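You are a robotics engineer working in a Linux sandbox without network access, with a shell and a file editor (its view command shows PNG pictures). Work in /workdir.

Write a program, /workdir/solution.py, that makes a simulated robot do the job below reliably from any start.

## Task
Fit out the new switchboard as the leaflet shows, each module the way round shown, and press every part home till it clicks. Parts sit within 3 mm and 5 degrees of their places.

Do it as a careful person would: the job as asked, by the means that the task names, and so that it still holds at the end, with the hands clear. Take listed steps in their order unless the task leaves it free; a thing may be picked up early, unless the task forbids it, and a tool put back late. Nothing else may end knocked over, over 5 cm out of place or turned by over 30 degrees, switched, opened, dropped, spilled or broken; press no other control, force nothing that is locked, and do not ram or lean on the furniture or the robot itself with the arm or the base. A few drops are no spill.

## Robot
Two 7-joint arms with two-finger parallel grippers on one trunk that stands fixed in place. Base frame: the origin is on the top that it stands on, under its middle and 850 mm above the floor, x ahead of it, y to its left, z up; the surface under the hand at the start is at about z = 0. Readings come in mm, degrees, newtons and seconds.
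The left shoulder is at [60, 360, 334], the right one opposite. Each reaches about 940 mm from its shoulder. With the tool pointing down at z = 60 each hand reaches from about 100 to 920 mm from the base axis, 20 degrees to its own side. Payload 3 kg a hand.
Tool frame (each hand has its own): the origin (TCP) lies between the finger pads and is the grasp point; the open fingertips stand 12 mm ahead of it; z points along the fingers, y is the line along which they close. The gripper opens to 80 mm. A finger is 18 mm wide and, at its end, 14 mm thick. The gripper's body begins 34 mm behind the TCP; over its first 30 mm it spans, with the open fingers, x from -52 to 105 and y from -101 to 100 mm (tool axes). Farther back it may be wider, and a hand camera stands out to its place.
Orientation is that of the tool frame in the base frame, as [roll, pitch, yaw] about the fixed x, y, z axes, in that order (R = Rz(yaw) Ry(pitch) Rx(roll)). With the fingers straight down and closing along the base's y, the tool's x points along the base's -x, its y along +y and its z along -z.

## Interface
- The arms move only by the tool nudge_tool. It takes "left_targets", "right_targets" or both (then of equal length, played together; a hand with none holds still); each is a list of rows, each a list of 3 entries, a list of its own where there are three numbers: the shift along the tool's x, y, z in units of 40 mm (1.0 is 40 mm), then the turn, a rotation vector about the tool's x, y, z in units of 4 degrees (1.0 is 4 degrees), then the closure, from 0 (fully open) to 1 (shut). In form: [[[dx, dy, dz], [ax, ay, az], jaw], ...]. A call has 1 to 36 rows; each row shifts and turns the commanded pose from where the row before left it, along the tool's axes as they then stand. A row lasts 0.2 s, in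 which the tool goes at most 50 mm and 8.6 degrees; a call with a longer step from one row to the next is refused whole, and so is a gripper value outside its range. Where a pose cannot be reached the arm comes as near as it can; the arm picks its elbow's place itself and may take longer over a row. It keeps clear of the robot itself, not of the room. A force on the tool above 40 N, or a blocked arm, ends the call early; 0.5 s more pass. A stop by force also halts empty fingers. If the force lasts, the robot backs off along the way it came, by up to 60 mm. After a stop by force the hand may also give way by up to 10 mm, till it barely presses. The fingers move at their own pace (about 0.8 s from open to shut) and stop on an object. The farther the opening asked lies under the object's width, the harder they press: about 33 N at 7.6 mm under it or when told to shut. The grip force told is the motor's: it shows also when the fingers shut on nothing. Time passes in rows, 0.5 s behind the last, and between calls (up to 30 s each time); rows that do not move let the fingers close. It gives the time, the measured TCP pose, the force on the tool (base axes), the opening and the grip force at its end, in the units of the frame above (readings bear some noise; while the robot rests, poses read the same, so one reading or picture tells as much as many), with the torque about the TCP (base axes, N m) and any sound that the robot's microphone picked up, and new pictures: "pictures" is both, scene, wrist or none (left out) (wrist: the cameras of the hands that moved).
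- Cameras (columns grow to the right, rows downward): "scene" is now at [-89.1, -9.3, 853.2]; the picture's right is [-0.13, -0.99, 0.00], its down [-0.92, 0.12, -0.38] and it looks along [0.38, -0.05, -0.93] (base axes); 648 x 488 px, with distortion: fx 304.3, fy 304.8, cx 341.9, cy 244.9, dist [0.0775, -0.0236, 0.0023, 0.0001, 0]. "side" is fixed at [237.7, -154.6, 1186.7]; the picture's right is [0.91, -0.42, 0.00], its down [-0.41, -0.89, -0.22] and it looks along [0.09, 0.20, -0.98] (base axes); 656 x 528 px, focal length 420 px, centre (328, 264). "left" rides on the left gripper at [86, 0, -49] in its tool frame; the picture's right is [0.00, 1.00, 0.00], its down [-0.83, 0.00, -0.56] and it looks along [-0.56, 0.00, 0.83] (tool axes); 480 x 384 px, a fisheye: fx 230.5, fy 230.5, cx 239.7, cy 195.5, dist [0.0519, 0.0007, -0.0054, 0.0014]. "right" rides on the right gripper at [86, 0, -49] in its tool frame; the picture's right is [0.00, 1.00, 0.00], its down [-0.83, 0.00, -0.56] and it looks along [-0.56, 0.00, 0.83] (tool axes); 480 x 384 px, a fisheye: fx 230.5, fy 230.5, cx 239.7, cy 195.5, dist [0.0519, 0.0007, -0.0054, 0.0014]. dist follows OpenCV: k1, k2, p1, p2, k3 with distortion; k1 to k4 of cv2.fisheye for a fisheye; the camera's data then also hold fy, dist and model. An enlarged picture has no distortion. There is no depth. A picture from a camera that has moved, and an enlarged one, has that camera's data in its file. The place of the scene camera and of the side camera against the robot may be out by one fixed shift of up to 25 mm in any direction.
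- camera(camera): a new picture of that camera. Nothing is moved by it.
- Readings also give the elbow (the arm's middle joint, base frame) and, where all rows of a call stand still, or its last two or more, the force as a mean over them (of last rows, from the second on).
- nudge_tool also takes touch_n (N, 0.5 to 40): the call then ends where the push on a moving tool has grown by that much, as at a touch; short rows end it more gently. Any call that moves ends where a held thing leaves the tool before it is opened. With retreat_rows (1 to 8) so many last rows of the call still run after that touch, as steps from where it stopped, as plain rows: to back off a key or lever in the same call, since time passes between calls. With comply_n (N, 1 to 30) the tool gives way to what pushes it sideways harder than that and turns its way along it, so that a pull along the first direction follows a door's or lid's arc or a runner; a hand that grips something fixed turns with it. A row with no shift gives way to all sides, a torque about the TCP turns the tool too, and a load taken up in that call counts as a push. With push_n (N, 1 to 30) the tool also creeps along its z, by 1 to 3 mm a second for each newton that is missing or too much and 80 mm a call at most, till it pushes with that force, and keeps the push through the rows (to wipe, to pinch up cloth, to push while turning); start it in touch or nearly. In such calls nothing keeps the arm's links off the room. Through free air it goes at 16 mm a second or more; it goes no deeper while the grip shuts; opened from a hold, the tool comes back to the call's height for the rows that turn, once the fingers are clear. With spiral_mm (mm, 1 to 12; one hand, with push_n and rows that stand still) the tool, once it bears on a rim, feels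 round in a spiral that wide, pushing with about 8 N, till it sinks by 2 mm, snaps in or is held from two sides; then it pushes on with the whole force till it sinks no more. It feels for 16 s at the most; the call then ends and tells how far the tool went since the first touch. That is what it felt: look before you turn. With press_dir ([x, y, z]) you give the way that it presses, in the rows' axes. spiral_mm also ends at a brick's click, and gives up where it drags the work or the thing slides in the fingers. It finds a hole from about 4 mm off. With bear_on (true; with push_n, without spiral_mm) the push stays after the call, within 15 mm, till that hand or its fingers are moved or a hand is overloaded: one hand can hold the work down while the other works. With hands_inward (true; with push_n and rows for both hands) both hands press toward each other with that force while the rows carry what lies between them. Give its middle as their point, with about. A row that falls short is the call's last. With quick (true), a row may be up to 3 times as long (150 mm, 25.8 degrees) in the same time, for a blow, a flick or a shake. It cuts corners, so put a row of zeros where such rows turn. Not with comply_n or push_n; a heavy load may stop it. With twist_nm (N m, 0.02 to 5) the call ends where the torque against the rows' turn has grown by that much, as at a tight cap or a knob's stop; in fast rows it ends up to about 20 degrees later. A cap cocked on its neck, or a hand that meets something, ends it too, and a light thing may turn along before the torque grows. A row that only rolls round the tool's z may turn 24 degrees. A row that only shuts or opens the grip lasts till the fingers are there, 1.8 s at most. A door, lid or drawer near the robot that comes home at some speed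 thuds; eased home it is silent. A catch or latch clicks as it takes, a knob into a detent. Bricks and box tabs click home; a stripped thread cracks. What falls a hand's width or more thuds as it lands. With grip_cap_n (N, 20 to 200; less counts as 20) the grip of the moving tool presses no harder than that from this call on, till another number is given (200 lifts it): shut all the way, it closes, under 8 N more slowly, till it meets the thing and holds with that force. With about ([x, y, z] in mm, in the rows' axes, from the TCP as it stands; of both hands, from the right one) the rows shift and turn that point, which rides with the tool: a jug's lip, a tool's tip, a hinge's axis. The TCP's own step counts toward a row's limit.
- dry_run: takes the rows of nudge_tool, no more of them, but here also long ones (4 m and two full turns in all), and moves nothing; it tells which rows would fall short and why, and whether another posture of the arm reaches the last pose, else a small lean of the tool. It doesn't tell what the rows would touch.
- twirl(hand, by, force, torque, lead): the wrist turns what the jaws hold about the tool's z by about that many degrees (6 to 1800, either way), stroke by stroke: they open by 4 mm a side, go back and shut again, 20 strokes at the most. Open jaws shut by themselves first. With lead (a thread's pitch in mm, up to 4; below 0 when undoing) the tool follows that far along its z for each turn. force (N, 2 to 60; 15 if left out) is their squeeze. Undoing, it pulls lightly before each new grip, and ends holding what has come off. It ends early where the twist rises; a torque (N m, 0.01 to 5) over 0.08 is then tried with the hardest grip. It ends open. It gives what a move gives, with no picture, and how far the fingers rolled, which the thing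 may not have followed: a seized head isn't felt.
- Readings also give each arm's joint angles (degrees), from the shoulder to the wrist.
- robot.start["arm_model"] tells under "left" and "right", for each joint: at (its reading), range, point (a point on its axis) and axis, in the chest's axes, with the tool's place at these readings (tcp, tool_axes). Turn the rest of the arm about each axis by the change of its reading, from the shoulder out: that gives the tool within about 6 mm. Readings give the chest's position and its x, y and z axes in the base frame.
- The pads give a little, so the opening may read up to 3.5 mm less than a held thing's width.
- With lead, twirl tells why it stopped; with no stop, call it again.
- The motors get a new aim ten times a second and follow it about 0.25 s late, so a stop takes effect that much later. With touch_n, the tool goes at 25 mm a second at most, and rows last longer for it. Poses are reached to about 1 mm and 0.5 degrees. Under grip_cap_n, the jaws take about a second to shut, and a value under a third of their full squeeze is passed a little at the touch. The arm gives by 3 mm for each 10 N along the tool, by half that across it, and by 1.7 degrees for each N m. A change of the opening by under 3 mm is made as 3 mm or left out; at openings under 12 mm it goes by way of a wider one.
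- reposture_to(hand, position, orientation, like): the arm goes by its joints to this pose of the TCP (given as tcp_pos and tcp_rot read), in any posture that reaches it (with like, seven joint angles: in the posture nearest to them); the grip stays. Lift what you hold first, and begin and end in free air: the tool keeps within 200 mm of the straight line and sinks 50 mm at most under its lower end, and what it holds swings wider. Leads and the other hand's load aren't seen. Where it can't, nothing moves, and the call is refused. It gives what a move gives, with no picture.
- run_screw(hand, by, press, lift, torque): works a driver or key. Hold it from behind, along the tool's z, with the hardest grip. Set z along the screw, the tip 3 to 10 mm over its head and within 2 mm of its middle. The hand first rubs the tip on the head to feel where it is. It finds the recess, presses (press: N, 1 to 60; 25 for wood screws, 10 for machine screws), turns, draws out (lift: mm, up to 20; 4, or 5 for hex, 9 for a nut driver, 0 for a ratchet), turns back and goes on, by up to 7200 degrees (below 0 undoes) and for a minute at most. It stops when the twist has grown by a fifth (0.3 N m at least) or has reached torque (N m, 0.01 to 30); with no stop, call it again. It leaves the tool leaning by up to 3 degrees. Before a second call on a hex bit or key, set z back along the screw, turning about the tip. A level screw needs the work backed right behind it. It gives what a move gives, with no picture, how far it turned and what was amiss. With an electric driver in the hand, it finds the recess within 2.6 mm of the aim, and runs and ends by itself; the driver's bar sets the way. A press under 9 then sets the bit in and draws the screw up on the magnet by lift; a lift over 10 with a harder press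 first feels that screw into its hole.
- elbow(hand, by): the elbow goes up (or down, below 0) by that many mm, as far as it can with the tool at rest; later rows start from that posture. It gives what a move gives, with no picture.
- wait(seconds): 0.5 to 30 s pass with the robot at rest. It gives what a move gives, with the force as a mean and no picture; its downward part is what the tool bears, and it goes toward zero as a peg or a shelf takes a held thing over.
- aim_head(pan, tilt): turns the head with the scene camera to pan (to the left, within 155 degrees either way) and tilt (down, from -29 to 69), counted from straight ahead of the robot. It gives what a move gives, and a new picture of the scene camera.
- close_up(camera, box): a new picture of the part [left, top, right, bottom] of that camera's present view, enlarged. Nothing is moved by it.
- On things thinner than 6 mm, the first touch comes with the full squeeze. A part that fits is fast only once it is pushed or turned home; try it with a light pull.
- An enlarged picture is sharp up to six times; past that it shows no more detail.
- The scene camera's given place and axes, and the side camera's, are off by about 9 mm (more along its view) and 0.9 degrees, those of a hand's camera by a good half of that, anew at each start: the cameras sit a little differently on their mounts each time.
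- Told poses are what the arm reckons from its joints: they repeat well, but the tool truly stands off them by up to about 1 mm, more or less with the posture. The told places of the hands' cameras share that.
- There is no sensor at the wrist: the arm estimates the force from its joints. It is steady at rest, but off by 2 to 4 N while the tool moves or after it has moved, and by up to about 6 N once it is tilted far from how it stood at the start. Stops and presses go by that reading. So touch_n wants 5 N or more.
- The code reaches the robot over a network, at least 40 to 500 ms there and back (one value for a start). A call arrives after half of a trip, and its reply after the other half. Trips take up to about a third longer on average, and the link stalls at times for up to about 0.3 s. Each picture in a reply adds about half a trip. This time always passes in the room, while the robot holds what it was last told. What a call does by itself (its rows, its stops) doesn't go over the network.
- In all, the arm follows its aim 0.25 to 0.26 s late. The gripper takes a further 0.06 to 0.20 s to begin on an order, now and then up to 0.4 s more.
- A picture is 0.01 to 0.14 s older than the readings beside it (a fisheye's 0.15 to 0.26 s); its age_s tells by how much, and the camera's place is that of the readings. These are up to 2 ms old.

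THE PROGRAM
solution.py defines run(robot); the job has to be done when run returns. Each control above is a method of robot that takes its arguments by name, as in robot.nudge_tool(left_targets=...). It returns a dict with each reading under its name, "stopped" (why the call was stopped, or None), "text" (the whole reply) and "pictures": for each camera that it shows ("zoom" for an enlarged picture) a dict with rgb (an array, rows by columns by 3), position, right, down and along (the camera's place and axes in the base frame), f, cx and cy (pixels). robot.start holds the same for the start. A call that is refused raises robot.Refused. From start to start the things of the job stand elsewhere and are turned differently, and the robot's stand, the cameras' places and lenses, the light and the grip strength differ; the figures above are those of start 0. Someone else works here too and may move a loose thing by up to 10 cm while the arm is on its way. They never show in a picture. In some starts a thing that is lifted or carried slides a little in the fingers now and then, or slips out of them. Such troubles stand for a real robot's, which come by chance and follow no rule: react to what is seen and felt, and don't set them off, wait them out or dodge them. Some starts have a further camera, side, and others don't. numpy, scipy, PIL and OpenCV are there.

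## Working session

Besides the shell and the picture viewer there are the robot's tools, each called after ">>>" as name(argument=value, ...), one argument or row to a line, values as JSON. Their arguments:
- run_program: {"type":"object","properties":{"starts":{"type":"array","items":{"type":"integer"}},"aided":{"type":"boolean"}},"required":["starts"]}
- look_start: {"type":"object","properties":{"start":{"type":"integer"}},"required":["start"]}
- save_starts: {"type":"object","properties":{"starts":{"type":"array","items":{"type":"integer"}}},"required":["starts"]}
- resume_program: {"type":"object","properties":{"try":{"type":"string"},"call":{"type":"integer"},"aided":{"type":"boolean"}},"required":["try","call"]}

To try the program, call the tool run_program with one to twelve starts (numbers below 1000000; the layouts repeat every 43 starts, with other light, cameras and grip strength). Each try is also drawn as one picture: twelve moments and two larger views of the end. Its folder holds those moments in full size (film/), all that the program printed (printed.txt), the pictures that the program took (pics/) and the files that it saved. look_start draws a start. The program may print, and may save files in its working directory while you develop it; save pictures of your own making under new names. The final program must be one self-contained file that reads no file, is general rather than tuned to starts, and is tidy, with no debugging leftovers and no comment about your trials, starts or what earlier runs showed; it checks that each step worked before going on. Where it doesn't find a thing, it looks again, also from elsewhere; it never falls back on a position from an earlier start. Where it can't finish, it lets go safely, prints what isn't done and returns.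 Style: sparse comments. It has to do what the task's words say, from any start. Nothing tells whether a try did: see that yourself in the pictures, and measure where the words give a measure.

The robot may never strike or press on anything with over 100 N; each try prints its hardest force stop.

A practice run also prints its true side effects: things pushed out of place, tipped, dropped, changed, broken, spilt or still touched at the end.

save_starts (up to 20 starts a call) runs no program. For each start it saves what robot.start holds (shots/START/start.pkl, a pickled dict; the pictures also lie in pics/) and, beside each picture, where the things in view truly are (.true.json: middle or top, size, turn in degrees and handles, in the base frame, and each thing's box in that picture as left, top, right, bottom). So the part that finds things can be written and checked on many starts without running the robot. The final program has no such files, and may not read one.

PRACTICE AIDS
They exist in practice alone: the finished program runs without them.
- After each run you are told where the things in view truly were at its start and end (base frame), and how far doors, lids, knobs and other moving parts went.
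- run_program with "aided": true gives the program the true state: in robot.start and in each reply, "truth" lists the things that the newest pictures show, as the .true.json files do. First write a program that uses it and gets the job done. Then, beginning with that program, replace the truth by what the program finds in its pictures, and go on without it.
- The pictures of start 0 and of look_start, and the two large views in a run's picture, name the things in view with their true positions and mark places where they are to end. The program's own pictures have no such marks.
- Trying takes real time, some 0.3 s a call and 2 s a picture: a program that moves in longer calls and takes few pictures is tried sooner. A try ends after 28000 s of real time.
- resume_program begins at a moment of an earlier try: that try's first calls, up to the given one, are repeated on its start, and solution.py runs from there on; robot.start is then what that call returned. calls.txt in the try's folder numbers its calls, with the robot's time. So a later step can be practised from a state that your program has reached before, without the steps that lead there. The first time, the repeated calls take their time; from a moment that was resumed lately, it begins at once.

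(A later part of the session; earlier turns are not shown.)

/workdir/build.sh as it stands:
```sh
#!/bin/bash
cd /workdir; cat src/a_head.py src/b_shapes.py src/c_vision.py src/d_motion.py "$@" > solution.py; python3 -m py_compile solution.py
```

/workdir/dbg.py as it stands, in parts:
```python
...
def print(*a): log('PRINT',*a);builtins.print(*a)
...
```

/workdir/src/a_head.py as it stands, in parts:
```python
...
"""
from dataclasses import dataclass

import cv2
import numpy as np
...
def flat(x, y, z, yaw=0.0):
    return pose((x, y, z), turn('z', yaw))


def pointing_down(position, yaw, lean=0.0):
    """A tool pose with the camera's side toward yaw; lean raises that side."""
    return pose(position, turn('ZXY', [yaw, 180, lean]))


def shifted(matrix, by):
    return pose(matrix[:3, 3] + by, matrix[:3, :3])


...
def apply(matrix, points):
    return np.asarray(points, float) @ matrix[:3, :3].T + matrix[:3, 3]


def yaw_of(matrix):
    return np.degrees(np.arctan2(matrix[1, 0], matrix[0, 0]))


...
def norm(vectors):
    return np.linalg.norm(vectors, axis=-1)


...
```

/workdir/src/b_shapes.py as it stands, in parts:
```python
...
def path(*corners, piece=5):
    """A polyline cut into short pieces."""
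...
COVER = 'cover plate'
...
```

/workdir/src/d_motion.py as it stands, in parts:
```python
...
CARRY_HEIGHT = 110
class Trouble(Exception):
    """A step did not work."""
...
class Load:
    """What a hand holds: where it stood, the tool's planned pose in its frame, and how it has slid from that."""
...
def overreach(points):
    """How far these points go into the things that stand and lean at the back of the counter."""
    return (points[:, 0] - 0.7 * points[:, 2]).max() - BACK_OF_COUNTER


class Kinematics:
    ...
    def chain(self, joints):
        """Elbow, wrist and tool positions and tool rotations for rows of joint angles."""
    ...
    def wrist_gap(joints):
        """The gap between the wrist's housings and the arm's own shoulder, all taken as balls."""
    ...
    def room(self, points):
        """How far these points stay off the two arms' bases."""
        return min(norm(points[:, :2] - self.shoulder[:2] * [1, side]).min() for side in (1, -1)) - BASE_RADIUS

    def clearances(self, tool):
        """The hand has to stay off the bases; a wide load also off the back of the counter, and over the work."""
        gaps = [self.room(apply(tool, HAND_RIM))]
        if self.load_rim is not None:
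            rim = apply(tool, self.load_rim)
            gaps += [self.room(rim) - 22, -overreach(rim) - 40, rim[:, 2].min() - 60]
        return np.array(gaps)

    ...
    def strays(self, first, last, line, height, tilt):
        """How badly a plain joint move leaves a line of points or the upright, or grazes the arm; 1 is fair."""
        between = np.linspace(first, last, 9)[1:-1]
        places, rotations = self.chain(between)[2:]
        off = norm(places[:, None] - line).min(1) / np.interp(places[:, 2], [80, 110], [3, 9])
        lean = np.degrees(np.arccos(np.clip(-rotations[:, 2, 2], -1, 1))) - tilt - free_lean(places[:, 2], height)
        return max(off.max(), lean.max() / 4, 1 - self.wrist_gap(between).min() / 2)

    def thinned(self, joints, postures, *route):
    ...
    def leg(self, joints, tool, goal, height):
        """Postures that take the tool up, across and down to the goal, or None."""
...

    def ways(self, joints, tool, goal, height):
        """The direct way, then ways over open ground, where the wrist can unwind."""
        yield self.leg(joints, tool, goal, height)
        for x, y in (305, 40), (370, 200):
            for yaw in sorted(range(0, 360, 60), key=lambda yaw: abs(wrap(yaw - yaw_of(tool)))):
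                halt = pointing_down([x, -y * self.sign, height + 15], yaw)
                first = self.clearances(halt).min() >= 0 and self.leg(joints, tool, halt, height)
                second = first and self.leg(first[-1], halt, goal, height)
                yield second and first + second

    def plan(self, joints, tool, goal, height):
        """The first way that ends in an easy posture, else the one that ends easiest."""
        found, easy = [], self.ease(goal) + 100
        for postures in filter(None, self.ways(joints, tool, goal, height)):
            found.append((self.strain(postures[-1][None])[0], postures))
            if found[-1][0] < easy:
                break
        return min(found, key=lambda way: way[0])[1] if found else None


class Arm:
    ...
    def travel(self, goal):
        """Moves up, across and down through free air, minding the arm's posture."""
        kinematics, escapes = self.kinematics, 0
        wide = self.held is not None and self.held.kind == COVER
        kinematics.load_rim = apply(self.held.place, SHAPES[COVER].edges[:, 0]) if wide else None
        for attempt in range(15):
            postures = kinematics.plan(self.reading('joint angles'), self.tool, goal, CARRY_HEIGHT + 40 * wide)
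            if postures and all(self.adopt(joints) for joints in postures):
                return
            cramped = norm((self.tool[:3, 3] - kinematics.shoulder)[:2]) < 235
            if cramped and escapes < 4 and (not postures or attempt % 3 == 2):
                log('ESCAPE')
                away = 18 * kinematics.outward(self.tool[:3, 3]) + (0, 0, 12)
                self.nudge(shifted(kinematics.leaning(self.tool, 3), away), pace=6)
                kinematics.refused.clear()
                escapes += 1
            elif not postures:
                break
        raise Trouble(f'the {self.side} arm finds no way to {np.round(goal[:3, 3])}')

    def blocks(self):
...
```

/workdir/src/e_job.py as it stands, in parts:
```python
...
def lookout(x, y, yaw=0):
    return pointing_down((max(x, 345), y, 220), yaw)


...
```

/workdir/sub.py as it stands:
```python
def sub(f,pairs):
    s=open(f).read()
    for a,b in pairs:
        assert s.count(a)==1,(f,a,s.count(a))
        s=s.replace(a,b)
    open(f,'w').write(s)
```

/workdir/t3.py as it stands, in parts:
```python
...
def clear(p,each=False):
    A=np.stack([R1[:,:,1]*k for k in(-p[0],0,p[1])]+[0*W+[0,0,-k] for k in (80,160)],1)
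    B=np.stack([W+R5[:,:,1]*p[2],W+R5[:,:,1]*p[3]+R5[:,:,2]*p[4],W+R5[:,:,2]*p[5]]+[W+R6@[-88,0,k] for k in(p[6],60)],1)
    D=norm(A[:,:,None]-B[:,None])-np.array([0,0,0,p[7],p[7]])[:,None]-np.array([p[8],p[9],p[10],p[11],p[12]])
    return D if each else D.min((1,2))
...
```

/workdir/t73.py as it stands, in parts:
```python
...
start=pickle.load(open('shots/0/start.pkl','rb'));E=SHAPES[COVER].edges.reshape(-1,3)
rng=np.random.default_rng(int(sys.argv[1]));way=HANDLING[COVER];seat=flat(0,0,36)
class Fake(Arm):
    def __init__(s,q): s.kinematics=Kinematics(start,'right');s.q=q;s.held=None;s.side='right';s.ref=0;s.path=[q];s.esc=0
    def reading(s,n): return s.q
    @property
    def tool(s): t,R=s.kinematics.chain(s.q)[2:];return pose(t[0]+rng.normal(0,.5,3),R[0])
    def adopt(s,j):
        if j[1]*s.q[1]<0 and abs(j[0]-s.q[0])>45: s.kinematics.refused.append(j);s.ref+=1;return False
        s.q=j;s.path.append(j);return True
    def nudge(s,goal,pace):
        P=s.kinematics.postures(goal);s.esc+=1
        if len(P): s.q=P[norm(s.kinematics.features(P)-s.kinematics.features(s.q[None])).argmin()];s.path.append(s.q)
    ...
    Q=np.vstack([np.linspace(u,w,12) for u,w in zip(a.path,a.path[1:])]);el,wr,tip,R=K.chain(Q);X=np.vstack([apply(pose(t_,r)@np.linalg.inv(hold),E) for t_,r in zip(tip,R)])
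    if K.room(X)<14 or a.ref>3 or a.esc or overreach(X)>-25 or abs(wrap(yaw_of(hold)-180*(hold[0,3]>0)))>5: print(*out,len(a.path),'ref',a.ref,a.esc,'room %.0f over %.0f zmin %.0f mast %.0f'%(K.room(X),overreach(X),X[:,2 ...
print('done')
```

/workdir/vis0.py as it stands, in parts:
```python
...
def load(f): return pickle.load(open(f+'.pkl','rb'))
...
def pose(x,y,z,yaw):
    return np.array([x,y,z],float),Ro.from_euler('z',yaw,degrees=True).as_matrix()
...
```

```bash
cd /workdir && tail -45 runs/054_start35/log.txt | cut -c1-220; cat ed24.py | head -70
```

```text
  lower end [0.13 0.08 0.66] [0.  1.3 2. ] 20.8 
  reached 15.2 of 14.5
  -- placed t 697.9 call 382
[v031] inspect [ 0.07  2.7  15.19 -0.42 -0.2  -0.09] 0.78
case [ 0.12  0.52 -0.03] 0.8
  lower end [ 0.83 -1.13 12.  ] [ 0.2  0.2 -0.9] 0.0 ft hand): the force on the tool changed by as much as was asked; the c
   ! 396 [268. -75.  62.] w 0.0 ['heard: snap'] None
  press 10.0/-0 9.4/-0 9.4/5 8.9/8 8.2/11 7.4/10 7.1/16 6.9/18 5.0/16 1.3/11 CLICK
===== grey outlet t 719.8 call 399
[v032] close grey outlet [312.51 387.78   4.  ] -89.6 sup 0.81 ev 36 cost 90 hold -90
  lower end [-0.91  0.32  0.3 ] [-0.2  0.1 -0.1] 55.9 
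  gripped 43.4 40.0
  -- over t 767.8 call 421
[v033] held [-1.09  0.07  0.25  0.02 -0.29 -0.04] 0.78 0.75
case [-0.46 -1.02 -0.37] 0.52
  lower end [-0.65 -0.01  0.05] [ 0.1 -0.1 -0.3] 43.4 
  reached 15.3 of 15.3
  -- placed t 777.4 call 427
[v034] inspect [0.02 0.77 1.21 0.05 0.11 0.31] 0.94
case [-0.29  1.06 -0.09] 0.63
  lower end [0.05 0.38 3.4 ] [-1.6  0.6  0.7] 14.4 eft hand): the force on the tool changed by as much as was asked; the 
   ! 437 [257. -47.  58.] w 14.4 ['heard: snap'] None
  press 1.4/-1 1.3/4 1.2/7 1.2/10 1.1/15 0.1/17 CLICK
===== cover plate t 795.6 call 440
[v035] [v036] [v037] calib [ -3.48   0.29  11.07  -0.12  -0.08  -0.08 231.48 -96.45  97.63] [0.69, 0.66, 0.62] 0.2717952354879003
[v038] [v039] close cover plate [ 282.3  -401.75   16.3 ] -90.0 sup 0.94 ev 106 cost 107 hold 180
  lower end [0.04 0.21 0.21] [-0.1 -1.5  0.4] 30.1 
  gripped 16.9 40.6
REFUSED [-12.  -8.  -0. 166. 161.  -7. -84.] [ 282. -447.  116.]
REFUSED [ -8.  -9.   2. 168. 147.  -7. -64.] [ 282. -447.  116.]
REFUSED [-29. -14.  25. 168. 142.  -2. -56.] [ 316. -460.  136.]
REFUSED [-28. -18.  23. 168. 160.   2. -76.] [ 337. -440.  151.]
REFUSED [ 16.  -6. -31. 154. 163. -16. -90.] [ 339. -469.  150.]
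PRINT install: the right arm finds no way to [226. -52.  73.]
PRINT install: the right arm finds no way to [226. -52.  73.]
PRINT install: the right arm finds no way to [226. -52.  73.]
PRINT install: the right arm finds no way to [226. -52.  73.]
PRINT install: the right arm finds no way to [226. -52.  73.]
PRINT install: the right arm finds no way to [226. -52.  73.]
PRINT install: the right arm finds no way to [226. -52.  73.]
PRINT install: the right arm finds no way to [226. -52.  73.]
PRINT install: the right arm finds no way to [226. -52.  73.]
  lower end [0.04 0.1  0.9 ] [ 2.7 -1.6 -1. ] 16.9 
PRINT Not fitted: cover plate, knob, green cap, orange cap
END calls 536
from sub import sub
sub('src/d_motion.py',[
('''        for yaw in sorted(range(0, 360, 60), key=lambda yaw: abs(wrap(yaw - yaw_of(tool)))):
            halt = pointing_down([305, -40 * self.sign, height + 15], yaw)
            first = self.leg(joints, tool, halt, height)
            second = first and self.leg(first[-1], halt, goal, height)
            yield second and first + second
''','''        for x, y in (305, 40), (370, 200):
            for yaw in sorted(range(0, 360, 60), key=lambda yaw: abs(wrap(yaw - yaw_of(tool)))):
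                halt = pointing_down([x, -y * self.sign, height + 15], yaw)
                first = self.clearances(halt).min() >= 0 and self.leg(joints, tool, halt, height)
                second = first and self.leg(first[-1], halt, goal, height)
                yield second and first + second
''')])
sub('src/b_shapes.py',[("Shape(circle(23.5, 16) + circle(25.8, 0.2), drum(23.5, 0, 16),","Shape(circle(24.2, 16) + circle(25.8, 0.2), drum(23.5, 0, 16) + drum(27.5, 2, 11),")])
sub('src/e_job.py',[
('''        arm.travel(unrolled(goal(lift)), 150 if kind == COVER else CARRY_HEIGHT)
''','''        if not self.attempt(arm.travel, unrolled(goal(lift))):
            if arm.held:
                self.barred.append(load.origin @ load.hold)
                self.put_back()
            raise Trouble(f'the {kind} has not come to its seat')
'''),
("arm.travel(unrolled(shifted(tool, (0, 0, 30))), 150 if load.kind == COVER else CARRY_HEIGHT)","arm.travel(unrolled(shifted(tool, (0, 0, 30))))")])
sub('src/d_motion.py',[
("    def travel(self, goal, height=CARRY_HEIGHT):","    def travel(self, goal):"),
("self.tool, goal, height)\n            if postures and all","self.tool, goal, CARRY_HEIGHT + 40 * wide)\n            if postures and all"),
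("wide = self.held and self.held.kind == COVER","wide = self.held is not None and self.held.kind == COVER")])
```

```bash
cd /workdir && cp -r src src_bak054 && cat > ed25.py <<'E'
from sub import sub
sub('src/d_motion.py',[
('''    def ways(self, joints, tool, goal, height):
        """The direct way, then ways over open ground, where the wrist can unwind."""
        yield self.leg(joints, tool, goal, height)
        for x, y in (305, 40), (370, 200):
''','''    def ways(self, joints, tool, goal):
        """The direct way, then ways over open ground, where the wrist can unwind; a wide load may also go higher."""
        heights = [CARRY_HEIGHT] if self.load_rim is None else [CARRY_HEIGHT, CARRY_HEIGHT + 40]
        for height in heights:
            yield self.leg(joints, tool, goal, height)
        for (x, y), height in product([(305, 40), (370, 200)], heights):
'''),
("def plan(self, joints, tool, goal, height):","def plan(self, joints, tool, goal):"),
("self.ways(joints, tool, goal, height)","self.ways(joints, tool, goal)"),
("self.tool, goal, CARRY_HEIGHT + 40 * wide)","self.tool, goal)")])
sub('src/a_head.py',[("from dataclasses import dataclass\n","from dataclasses import dataclass\nfrom itertools import product\n")])
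E
python3 ed25.py; (timeout 560 python3 t73.py 1 50 > o1.txt 2>&1 & timeout 560 python3 t73.py 2 50 > o2.txt 2>&1; wait); cat o1.txt o2.txt
```

```text
1 [ 273. -408.] -71 [287. -36.] 15 hold 45.0 180 11 ref 3 0 room 9 over -59 zmin 56 mast 160 t 4.9
9 [ 317. -343.] -84 [278.  51.] -172 hold 45.0 180 17 ref 8 0 room 53 over -70 zmin 60 mast 107 t 11.7
11 [ 269. -481.] -71 [ 215. -144.] -159 hold 45.0 180 17 ref 2 0 room 1 over -97 zmin 59 mast 140 t 8.2
17 [ 265. -351.] -99 [242.   4.] 153 hold -45.0 0 NO WAY False 0
21 [ 270. -490.] -74 [ 272. -172.] 116 hold 45.0 180 15 ref 3 0 room 9 over -84 zmin 60 mast 121 t 31.9
23 [ 266. -437.] -109 [ 264. -100.] 22 hold 45.0 180 12 ref 3 1 room 29 over -78 zmin 60 mast 141 t 6.3
31 [ 260. -314.] -72 [251.  -9.] 122 hold 45.0 180 12 ref 4 0 room 22 over -81 zmin 60 mast 133 t 6.4
48 [ 292. -355.] -72 [233.  -6.] 91 hold 45.0 180 14 ref 4 0 room 45 over -77 zmin 60 mast 89 t 9.0
49 [ 260. -401.] -111 [226. -98.] 132 hold -45.0 0 14 ref 0 0 room -53 over -50 zmin 60 mast 114 t 12.6
done
0 [ 272. -447.] -78 [222. -87.] 82 hold 45.0 180 12 ref 1 0 room 13 over -105 zmin 60 mast 93 t 5.9
3 [ 256. -335.] -108 [249.  14.] 43 hold -45.0 0 8 ref 1 0 room 2 over -81 zmin 60 mast 114 t 3.0
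4 [ 274. -508.] -77 [ 223. -202.] 173 hold 45.0 180 9 ref 1 0 room 4 over -101 zmin 60 mast 164 t 3.6
6 [ 291. -344.] -95 [288.  17.] 168 hold 45.0 180 13 ref 5 0 room 12 over -61 zmin 58 mast 164 t 7.5
8 [ 286. -472.] -78 [ 261. -144.] 170 hold 45.0 180 28 ref 7 0 room 21 over -49 zmin 60 mast 112 t 12.9
16 [ 261. -469.] -77 [ 243. -143.] -172 hold 45.0 180 9 ref 2 0 room 3 over -109 zmin 60 mast 147 t 5.4
20 [ 300. -401.] -105 [266. -11.] 100 hold 45.0 180 16 ref 7 0 room 65 over -72 zmin 60 mast 106 t 10.7
23 [ 297. -386.] -97 [254. -37.] 64 hold 45.0 180 13 ref 7 0 room 32 over -89 zmin 50 mast 138 t 7.6
25 [ 269. -461.] -102 [ 234. -131.] 35 hold 45.0 180 14 ref 6 0 room 48 over -105 zmin 60 mast 120 t 9.0
37 [ 311. -377.] -72 [276. -34.] -51 hold 45.0 180 13 ref 6 0 room 56 over -56 zmin 60 mast 141 t 8.0
45 [ 263. -346.] -109 [248.  28.] 117 hold -45.0 0 12 ref 3 0 room 10 over -61 zmin 60 mast 103 t 4.2
47 [ 267. -442.] -75 [ 267. -142.] -134 hold 45.0 180 9 ref 2 0 room 4 over -74 zmin 60 mast 213 t 4.9
48 [ 285. -380.] -70 [268. -37.] 71 hold 45.0 180 12 ref 4 0 room 21 over -81 zmin 58 mast 183 t 5.9
done
```

```bash
cd /workdir && sed -e 's/rng.normal(0,.5,3)/nrng.normal(0,.5,3)/' -e 's/^class Fake/nrng=np.random.default_rng(0)\nclass Fake/' -e "s/'room %.0f over/'room0 %.0f'%K.room(apply(cov,E)),'room %.0f over/" t73.py > t76.py && cat > t77.py <<'E'
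import sys;sys.argv=['',1,0]
exec(open('t76.py').read())
cov=flat(260,-401,16,-111);cs=flat(226,-98,0,132);hold=pointing_down((-45,0,way.height),0)
a=Fake(np.array(start['right_joint angles']));K=a.kinematics
tool=shifted(cov@hold,(0,0,46));goal=cs@seat@flat(0,0,24)@hold
a.travel(lookout(340,-385));a.travel(tool);a.path=[a.q];a.held=Load(COVER,cov,hold,np.eye(4),17);a.travel(goal)
print(np.ptp(E,axis=0))
for u,w in zip(a.path,a.path[1:]):
    el,wr,tip,R=K.chain(np.linspace(u,w,7));print(w.round(),tip[-1].round(),round(yaw_of(R[-1])),[round(K.room(apply(pose(t_,r)@np.linalg.inv(hold),E))) for t_,r in zip(tip,R)])
E
python3 t77.py
```

```text
done
[222.1 151.9   8. ]
[ -77.   19.   91.  161.  134.  -27. -192.] [ 287. -358.  110.] -111 [24, 25, 26, 27, 29, 32, 35]
[ -82.   27.  109.  173.  104.  -29. -180.] [ 289. -332.  111.] -82 [35, 38, 42, 45, 48, 52, 55]
[-115.    4.  131.  161.  163.  -14.  104.] [ 289. -323.  112.] -72 [55, -39, -52, 40, 21, 43, 54]
[-58.   7.  94. 157. 150. -17.  48.] [ 294. -243.  115.] 16 [54, 49, 45, 48, 58, 73, 91]
[-24.  10.  71. 151. 147. -20.  -8.] [ 297. -182.  118.] 84 [91, 102, 106, 101, 96, 95, 97]
[-19. -10.  79. 161. 133.   3. -24.] [ 300. -137.  120.] 133 [97, 107, 118, 130, 143, 154, 159]
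[-22. -20.  88. 163. 117.  12. -18.] [ 301. -120.  121.] 151 [159, 163, 166, 166, 165, 163, 159]
[-21. -22.  82. 164.  62.  22.  12.] [ 302. -102.  122.] 171 [159, 158, 154, 148, 140, 131, 120]
[-21.  -2.  74. 157.   5.  24.  -2.] [305. -49. 125.] -130 [120, 109, 102, 102, 110, 125, 139]
[-19.   1.  71. 156.  -2.  24.  -6.] [305. -40. 125.] -120 [139, 140, 141, 142, 143, 143, 143]
[-11. -23.  75. 168.  53.  28.  52.] [ 261. -123.  111.] 142 [143, 125, 95, 90, 108, 131, 133]
[-24. -20.  91. 168.  61.  23.  56.] [ 256. -131.   85.] 132 [133, 132, 131, 129, 127, 124, 122]
[-34. -20. 102. 167.  66.  21.  52.] [ 256. -131.   72.] 132 [122, 122, 122, 122, 122, 122, 122]
```

```bash
cd /workdir && cat > ed26.py <<'E'
from sub import sub
sub('src/d_motion.py',[
('''        """How badly a plain joint move leaves a line of points or the upright, or grazes the arm; 1 is fair."""
        between = np.linspace(first, last, 9)[1:-1]
''','''        """How badly a plain joint move leaves a line of points or the upright, or grazes the robot; 1 is fair."""
        between = np.linspace(first, last, 9)[1:-1]
'''),
('''        return max(off.max(), lean.max() / 4, 1 - self.wrist_gap(between).min() / 2)
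''','''        return max(off.max(), lean.max() / 4, 1 - self.wrist_gap(between).min() / 2, self.sweep(first, last) / 3)

    def sweep(self, first, last):
        """How much of its clearance a wide load loses in the course of a plain joint move."""
        if self.load_rim is None:
            return 0
        gaps = np.array([self.clearances(tool) for tool in map(pose, *self.chain(np.linspace(first, last, 9))[2:])])
        return (gaps[[0, -1]].min(0).clip(max=0) - gaps).max()
''')])
E
python3 ed26.py; python3 t77.py; (timeout 560 python3 t76.py 1 60 > o1.txt 2>&1 & timeout 560 python3 t76.py 2 60 > o2.txt 2>&1; wait); cat o1.txt o2.txt
```

```text
done
[222.1 151.9   8. ]
[ -60.   12.   74.  162.  133.  -17. -190.] [ 294. -359.   86.] -111 [24, 27, 30, 33, 36, 39, 42]
[ -77.   18.   89.  159.  138.  -26. -198.] [ 294. -359.  110.] -111 [42, 41, 40, 40, 40, 41, 41]
[ -41.   18.   78.  153.  141.  -28. -196.] [ 298. -243.  115.] -92 [41, 44, 47, 49, 52, 54, 56]
[ -31.   18.   82.  153.  128.  -25. -182.] [ 300. -170.  119.] -81 [56, 62, 69, 75, 81, 87, 93]
[ -38.   10.   97.  161.  107.  -15. -156.] [ 301. -141.  120.] -75 [93, 99, 104, 109, 112, 115, 116]
[  -3.   -8.   66.  168.   80.    3. -122.] [ 302. -127.  121.] -73 [116, 119, 122, 125, 126, 127, 127]
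[-38. -11.  95. 155.  26.  27. -86.] [305. -40. 125.] -60 [127, 145, 160, 173, 182, 189, 195]
[-20. -12.  78. 161.  30.  25. -30.] [288. -72. 120.] -119 [195, 165, 138, 118, 105, 101, 105]
[-13. -20.  76. 166.  48.  27.  26.] [ 268. -110.  114.] 172 [105, 102, 85, 70, 69, 81, 101]
[-17. -25.  84. 168.  62.  28.  56.] [ 256. -131.   97.] 132 [101, 115, 124, 130, 131, 128, 122]
[-34. -20. 102. 167.  66.  21.  52.] [ 256. -131.   72.] 132 [122, 122, 121, 121, 121, 122, 122]
2 [ 276. -344.] -99 [249. -31.] -35 hold 45.0 180 12 ref 4 0 room0 34 room 34 over -89 zmin 60 mast 117 t 8.3
3 [ 268. -455.] -80 [ 236. -106.] 173 hold 45.0 180 15 ref 1 0 room0 14 room 13 over -106 zmin 60 mast 132 t 6.3
9 [ 267. -493.] -76 [ 280. -105.] -10 hold 45.0 180 13 ref 4 0 room0 15 room 8 over -71 zmin 60 mast 150 t 22.6
36 [ 257. -471.] -84 [ 258. -155.] 163 hold 45.0 180 9 ref 0 0 room0 9 room 9 over -87 zmin 60 mast 179 t 4.8
39 [ 317. -343.] -84 [278.  51.] -172 hold 45.0 180 17 ref 7 0 room0 80 room 53 over -70 zmin 60 mast 107 t 12.6
50 [ 273. -394.] -89 [252. -52.] 27 hold 45.0 180 14 ref 6 1 room0 35 room 27 over -87 zmin 51 mast 116 t 4.9
54 [ 279. -498.] -85 [ 218. -191.] -151 hold 45.0 180 9 ref 1 0 room0 37 room 8 over -110 zmin 60 mast 176 t 4.1
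done
0 [ 272. -447.] -78 [222. -87.] 82 hold 45.0 180 12 ref 1 0 room0 13 room 12 over -105 zmin 60 mast 93 t 6.1
9 [ 280. -306.] -87 [272.  35.] -109 hold 45.0 180 17 ref 8 0 room0 46 room 46 over -57 zmin 60 mast 120 t 15.0
10 [ 266. -472.] -87 [ 223. -170.] 120 hold 45.0 180 15 ref 5 0 room0 23 room 19 over -106 zmin 60 mast 101 t 22.2
12 [ 304. -389.] -86 [253.   7.] -98 hold 45.0 180 13 ref 4 0 room0 64 room 58 over -59 zmin 60 mast 130 t 15.1
13 [ 300. -393.] -110 [237.  -1.] 102 hold 45.0 180 16 ref 6 0 room0 60 room 60 over -65 zmin 60 mast 90 t 9.8
21 [ 309. -395.] -79 [245.   2.] 38 hold 45.0 180 10 ref 4 0 room0 60 room 37 over -69 zmin 51 mast 111 t 5.7
26 [ 286. -386.] -86 [267.   3.] -93 hold 45.0 180 14 ref 7 0 room0 46 room 25 over -44 zmin 55 mast 175 t 30.0
30 [ 303. -325.] -107 [230. -18.] 119 hold 45.0 180 14 ref 4 0 room0 45 room 29 over -61 zmin 60 mast 117 t 10.0
40 [ 298. -314.] -97 [263.   8.] 158 hold 45.0 180 11 ref 5 0 room0 53 room 35 over -76 zmin 60 mast 127 t 7.5
45 [ 256. -442.] -79 [ 278. -107.] 125 hold 45.0 180 13 ref 1 0 room0 1 room 1 over -69 zmin 60 mast 116 t 6.2
47 [ 275. -311.] -107 [247.  33.] 75 hold 45.0 180 11 ref 2 0 room0 13 room 13 over -93 zmin 54 mast 92 t 3.9
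54 [ 259. -411.] -76 [273. -45.] 125 hold 45.0 180 13 ref 1 0 room0 4 room 4 over -74 zmin 60 mast 106 t 6.2
56 [ 261. -357.] -107 [280. -16.] 101 hold -45.0 0 10 ref 1 0 room0 14 room 14 over -37 zmin 60 mast 193 t 4.6
done
```

```bash
cd /workdir && python3 - <<'E'
import cv2,json,numpy as np
im=cv2.imread('start0/pics/000_side.png');c=json.load(open('start0/pics/000_side.json'));print({k:v for k,v in c.items()})
E
```

```text
{'position': [237.7, -154.6, 1186.7], 'right': [0.9077, -0.4195, 0.0], 'down': [-0.4096, -0.8862, -0.2166], 'along': [0.0909, 0.1966, -0.9763], 'f': 419.6, 'cx': 328.0, 'cy': 264.0, 'age_s': 0.015}
```

```bash
cd /workdir && ls runs/054_start35 | grep -v -E '^v[0-9]|^state' ; ls runs/054_start35/film
```

```text
adopt.txt
calls.txt
film
film.png
joints.txt
log.txt
pics
printed.txt
solution.py
00_0s.png
01_38s.png
02_87s.png
03_130s.png
04_183s.png
05_256s.png
06_320s.png
07_440s.png
08_611s.png
09_755s.png
10_886s.png
11_1031s.png
```

View /workdir/runs/054_start35/film/10_886s.png

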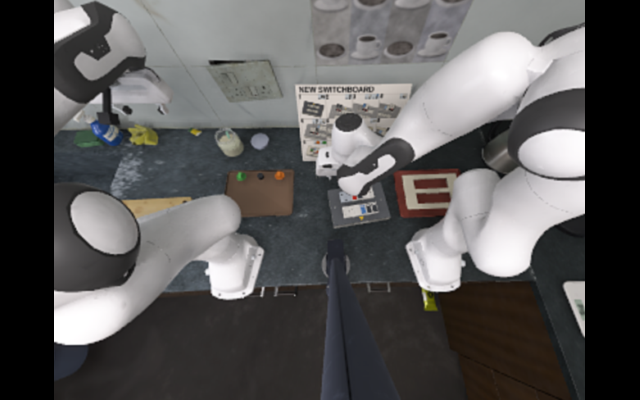

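```bash
cd /workdir && cat > ed27.py <<'E'
from sub import sub
sub('src/d_motion.py',[
('''        """The hand has to stay off the bases; a wide load also off the back of the counter, and over the work."""
''','''        """The hand has to stay off the bases; a wide load also off the mast, the back of the counter and the work."""
'''),
('''gaps += [self.room(rim) - 22, -overreach(rim) - 40, rim[:, 2].min() - 60]''','''gaps += [self.room(rim) - 22, norm(rim[:, :2]).min() - 105, -overreach(rim) - 40, rim[:, 2].min() - 60]''')])
E
python3 ed27.py; (timeout 560 python3 t76.py 3 55 > o1.txt 2>&1 & timeout 560 python3 t76.py 2 55 > o2.txt 2>&1; wait); cat o1.txt o2.txt; ./build.sh src/e_job.py dbg.py
```

```text
0 [ 261. -460.] -78 [ 259. -151.] -24 hold 45.0 180 8 ref 1 0 room0 3 room 2 over -82 zmin 60 mast 183 t 5.2
4 [ 313. -387.] -92 [273. -84.] 75 hold 45.0 180 14 ref 8 0 room0 77 room 76 over -81 zmin 60 mast 127 t 9.8
7 [ 299. -338.] -94 [272.  50.] -143 hold 45.0 180 16 ref 5 0 room0 60 room 60 over -67 zmin 60 mast 109 t 9.0
13 [ 269. -330.] -107 [237.  20.] 126 hold -45.0 0 14 ref 4 0 room0 14 room 14 over -101 zmin 53 mast 103 t 13.9
27 [ 266. -349.] -73 [255. -48.] -157 hold 45.0 180 9 ref 4 1 room0 23 room 22 over -86 zmin 60 mast 125 t 3.3
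28 [ 282. -332.] -102 [265.   8.] -85 hold 45.0 180 13 ref 5 0 room0 34 room 22 over -44 zmin 60 mast 189 t 25.2
31 [ 255. -439.] -80 [266. -82.] 59 hold 45.0 180 12 ref 2 0 room0 1 room 1 over -84 zmin 60 mast 130 t 6.0
34 [ 311. -376.] -85 [244. -40.] 79 hold 45.0 180 13 ref 5 0 room0 72 room 20 over -78 zmin 60 mast 168 t 7.0
38 [ 283. -392.] -100 [282. -71.] 15 hold 45.0 180 11 ref 4 0 room0 49 room 48 over -64 zmin 56 mast 156 t 3.8
39 [ 266. -381.] -74 [281. -67.] 45 hold 45.0 180 13 ref 4 0 room0 16 room 16 over -59 zmin 60 mast 171 t 5.4
46 [ 267. -405.] -73 [ 283. -103.] 59 hold 45.0 180 11 ref 1 0 room0 8 room 8 over -67 zmin 60 mast 138 t 4.1
52 [ 283. -312.] -107 [286.  -8.] 158 hold 45.0 180 13 ref 4 0 room0 22 room 21 over -56 zmin 60 mast 154 t 6.3
done
0 [ 272. -447.] -78 [222. -87.] 82 hold 45.0 180 16 ref 1 0 room0 13 room 12 over -50 zmin 57 mast 140 t 6.0
9 [ 280. -306.] -87 [272.  35.] -109 hold 45.0 180 17 ref 8 0 room0 46 room 46 over -57 zmin 60 mast 120 t 12.0
10 [ 266. -472.] -87 [ 223. -170.] 120 hold 45.0 180 NO WAY True 5
21 [ 309. -395.] -79 [245.   2.] 38 hold 45.0 180 11 ref 4 0 room0 60 room 38 over -69 zmin 60 mast 112 t 5.5
26 [ 286. -386.] -86 [267.   3.] -93 hold 45.0 180 14 ref 4 0 room0 46 room 25 over -44 zmin 55 mast 175 t 23.5
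30 [ 303. -325.] -107 [230. -18.] 119 hold 45.0 180 11 ref 5 0 room0 45 room 27 over -56 zmin 55 mast 118 t 5.8
40 [ 298. -314.] -97 [263.   8.] 158 hold 45.0 180 11 ref 5 0 room0 53 room 35 over -75 zmin 60 mast 127 t 6.6
45 [ 256. -442.] -79 [ 278. -107.] 125 hold 45.0 180 13 ref 1 0 room0 1 room 1 over -69 zmin 60 mast 116 t 5.6
47 [ 275. -311.] -107 [247.  33.] 75 hold 45.0 180 10 ref 1 0 room0 13 room 13 over -59 zmin 60 mast 123 t 3.6
54 [ 259. -411.] -76 [273. -45.] 125 hold 45.0 180 13 ref 1 0 room0 4 room 3 over -74 zmin 60 mast 106 t 5.6
done
```

```bash
cd /workdir && cat > ed28.py <<'E'
from sub import sub
sub('src/d_motion.py',[
('''                break
        raise Trouble(f'the {self.side} arm finds''','''                break
        kinematics.refused.clear()
        raise Trouble(f'the {self.side} arm finds''')])
E
python3 ed28.py; ./build.sh src/e_job.py dbg.py; df -h /workdir | tail -1
```

```text
/dev/vda        252G   12G   70G  15% /
```

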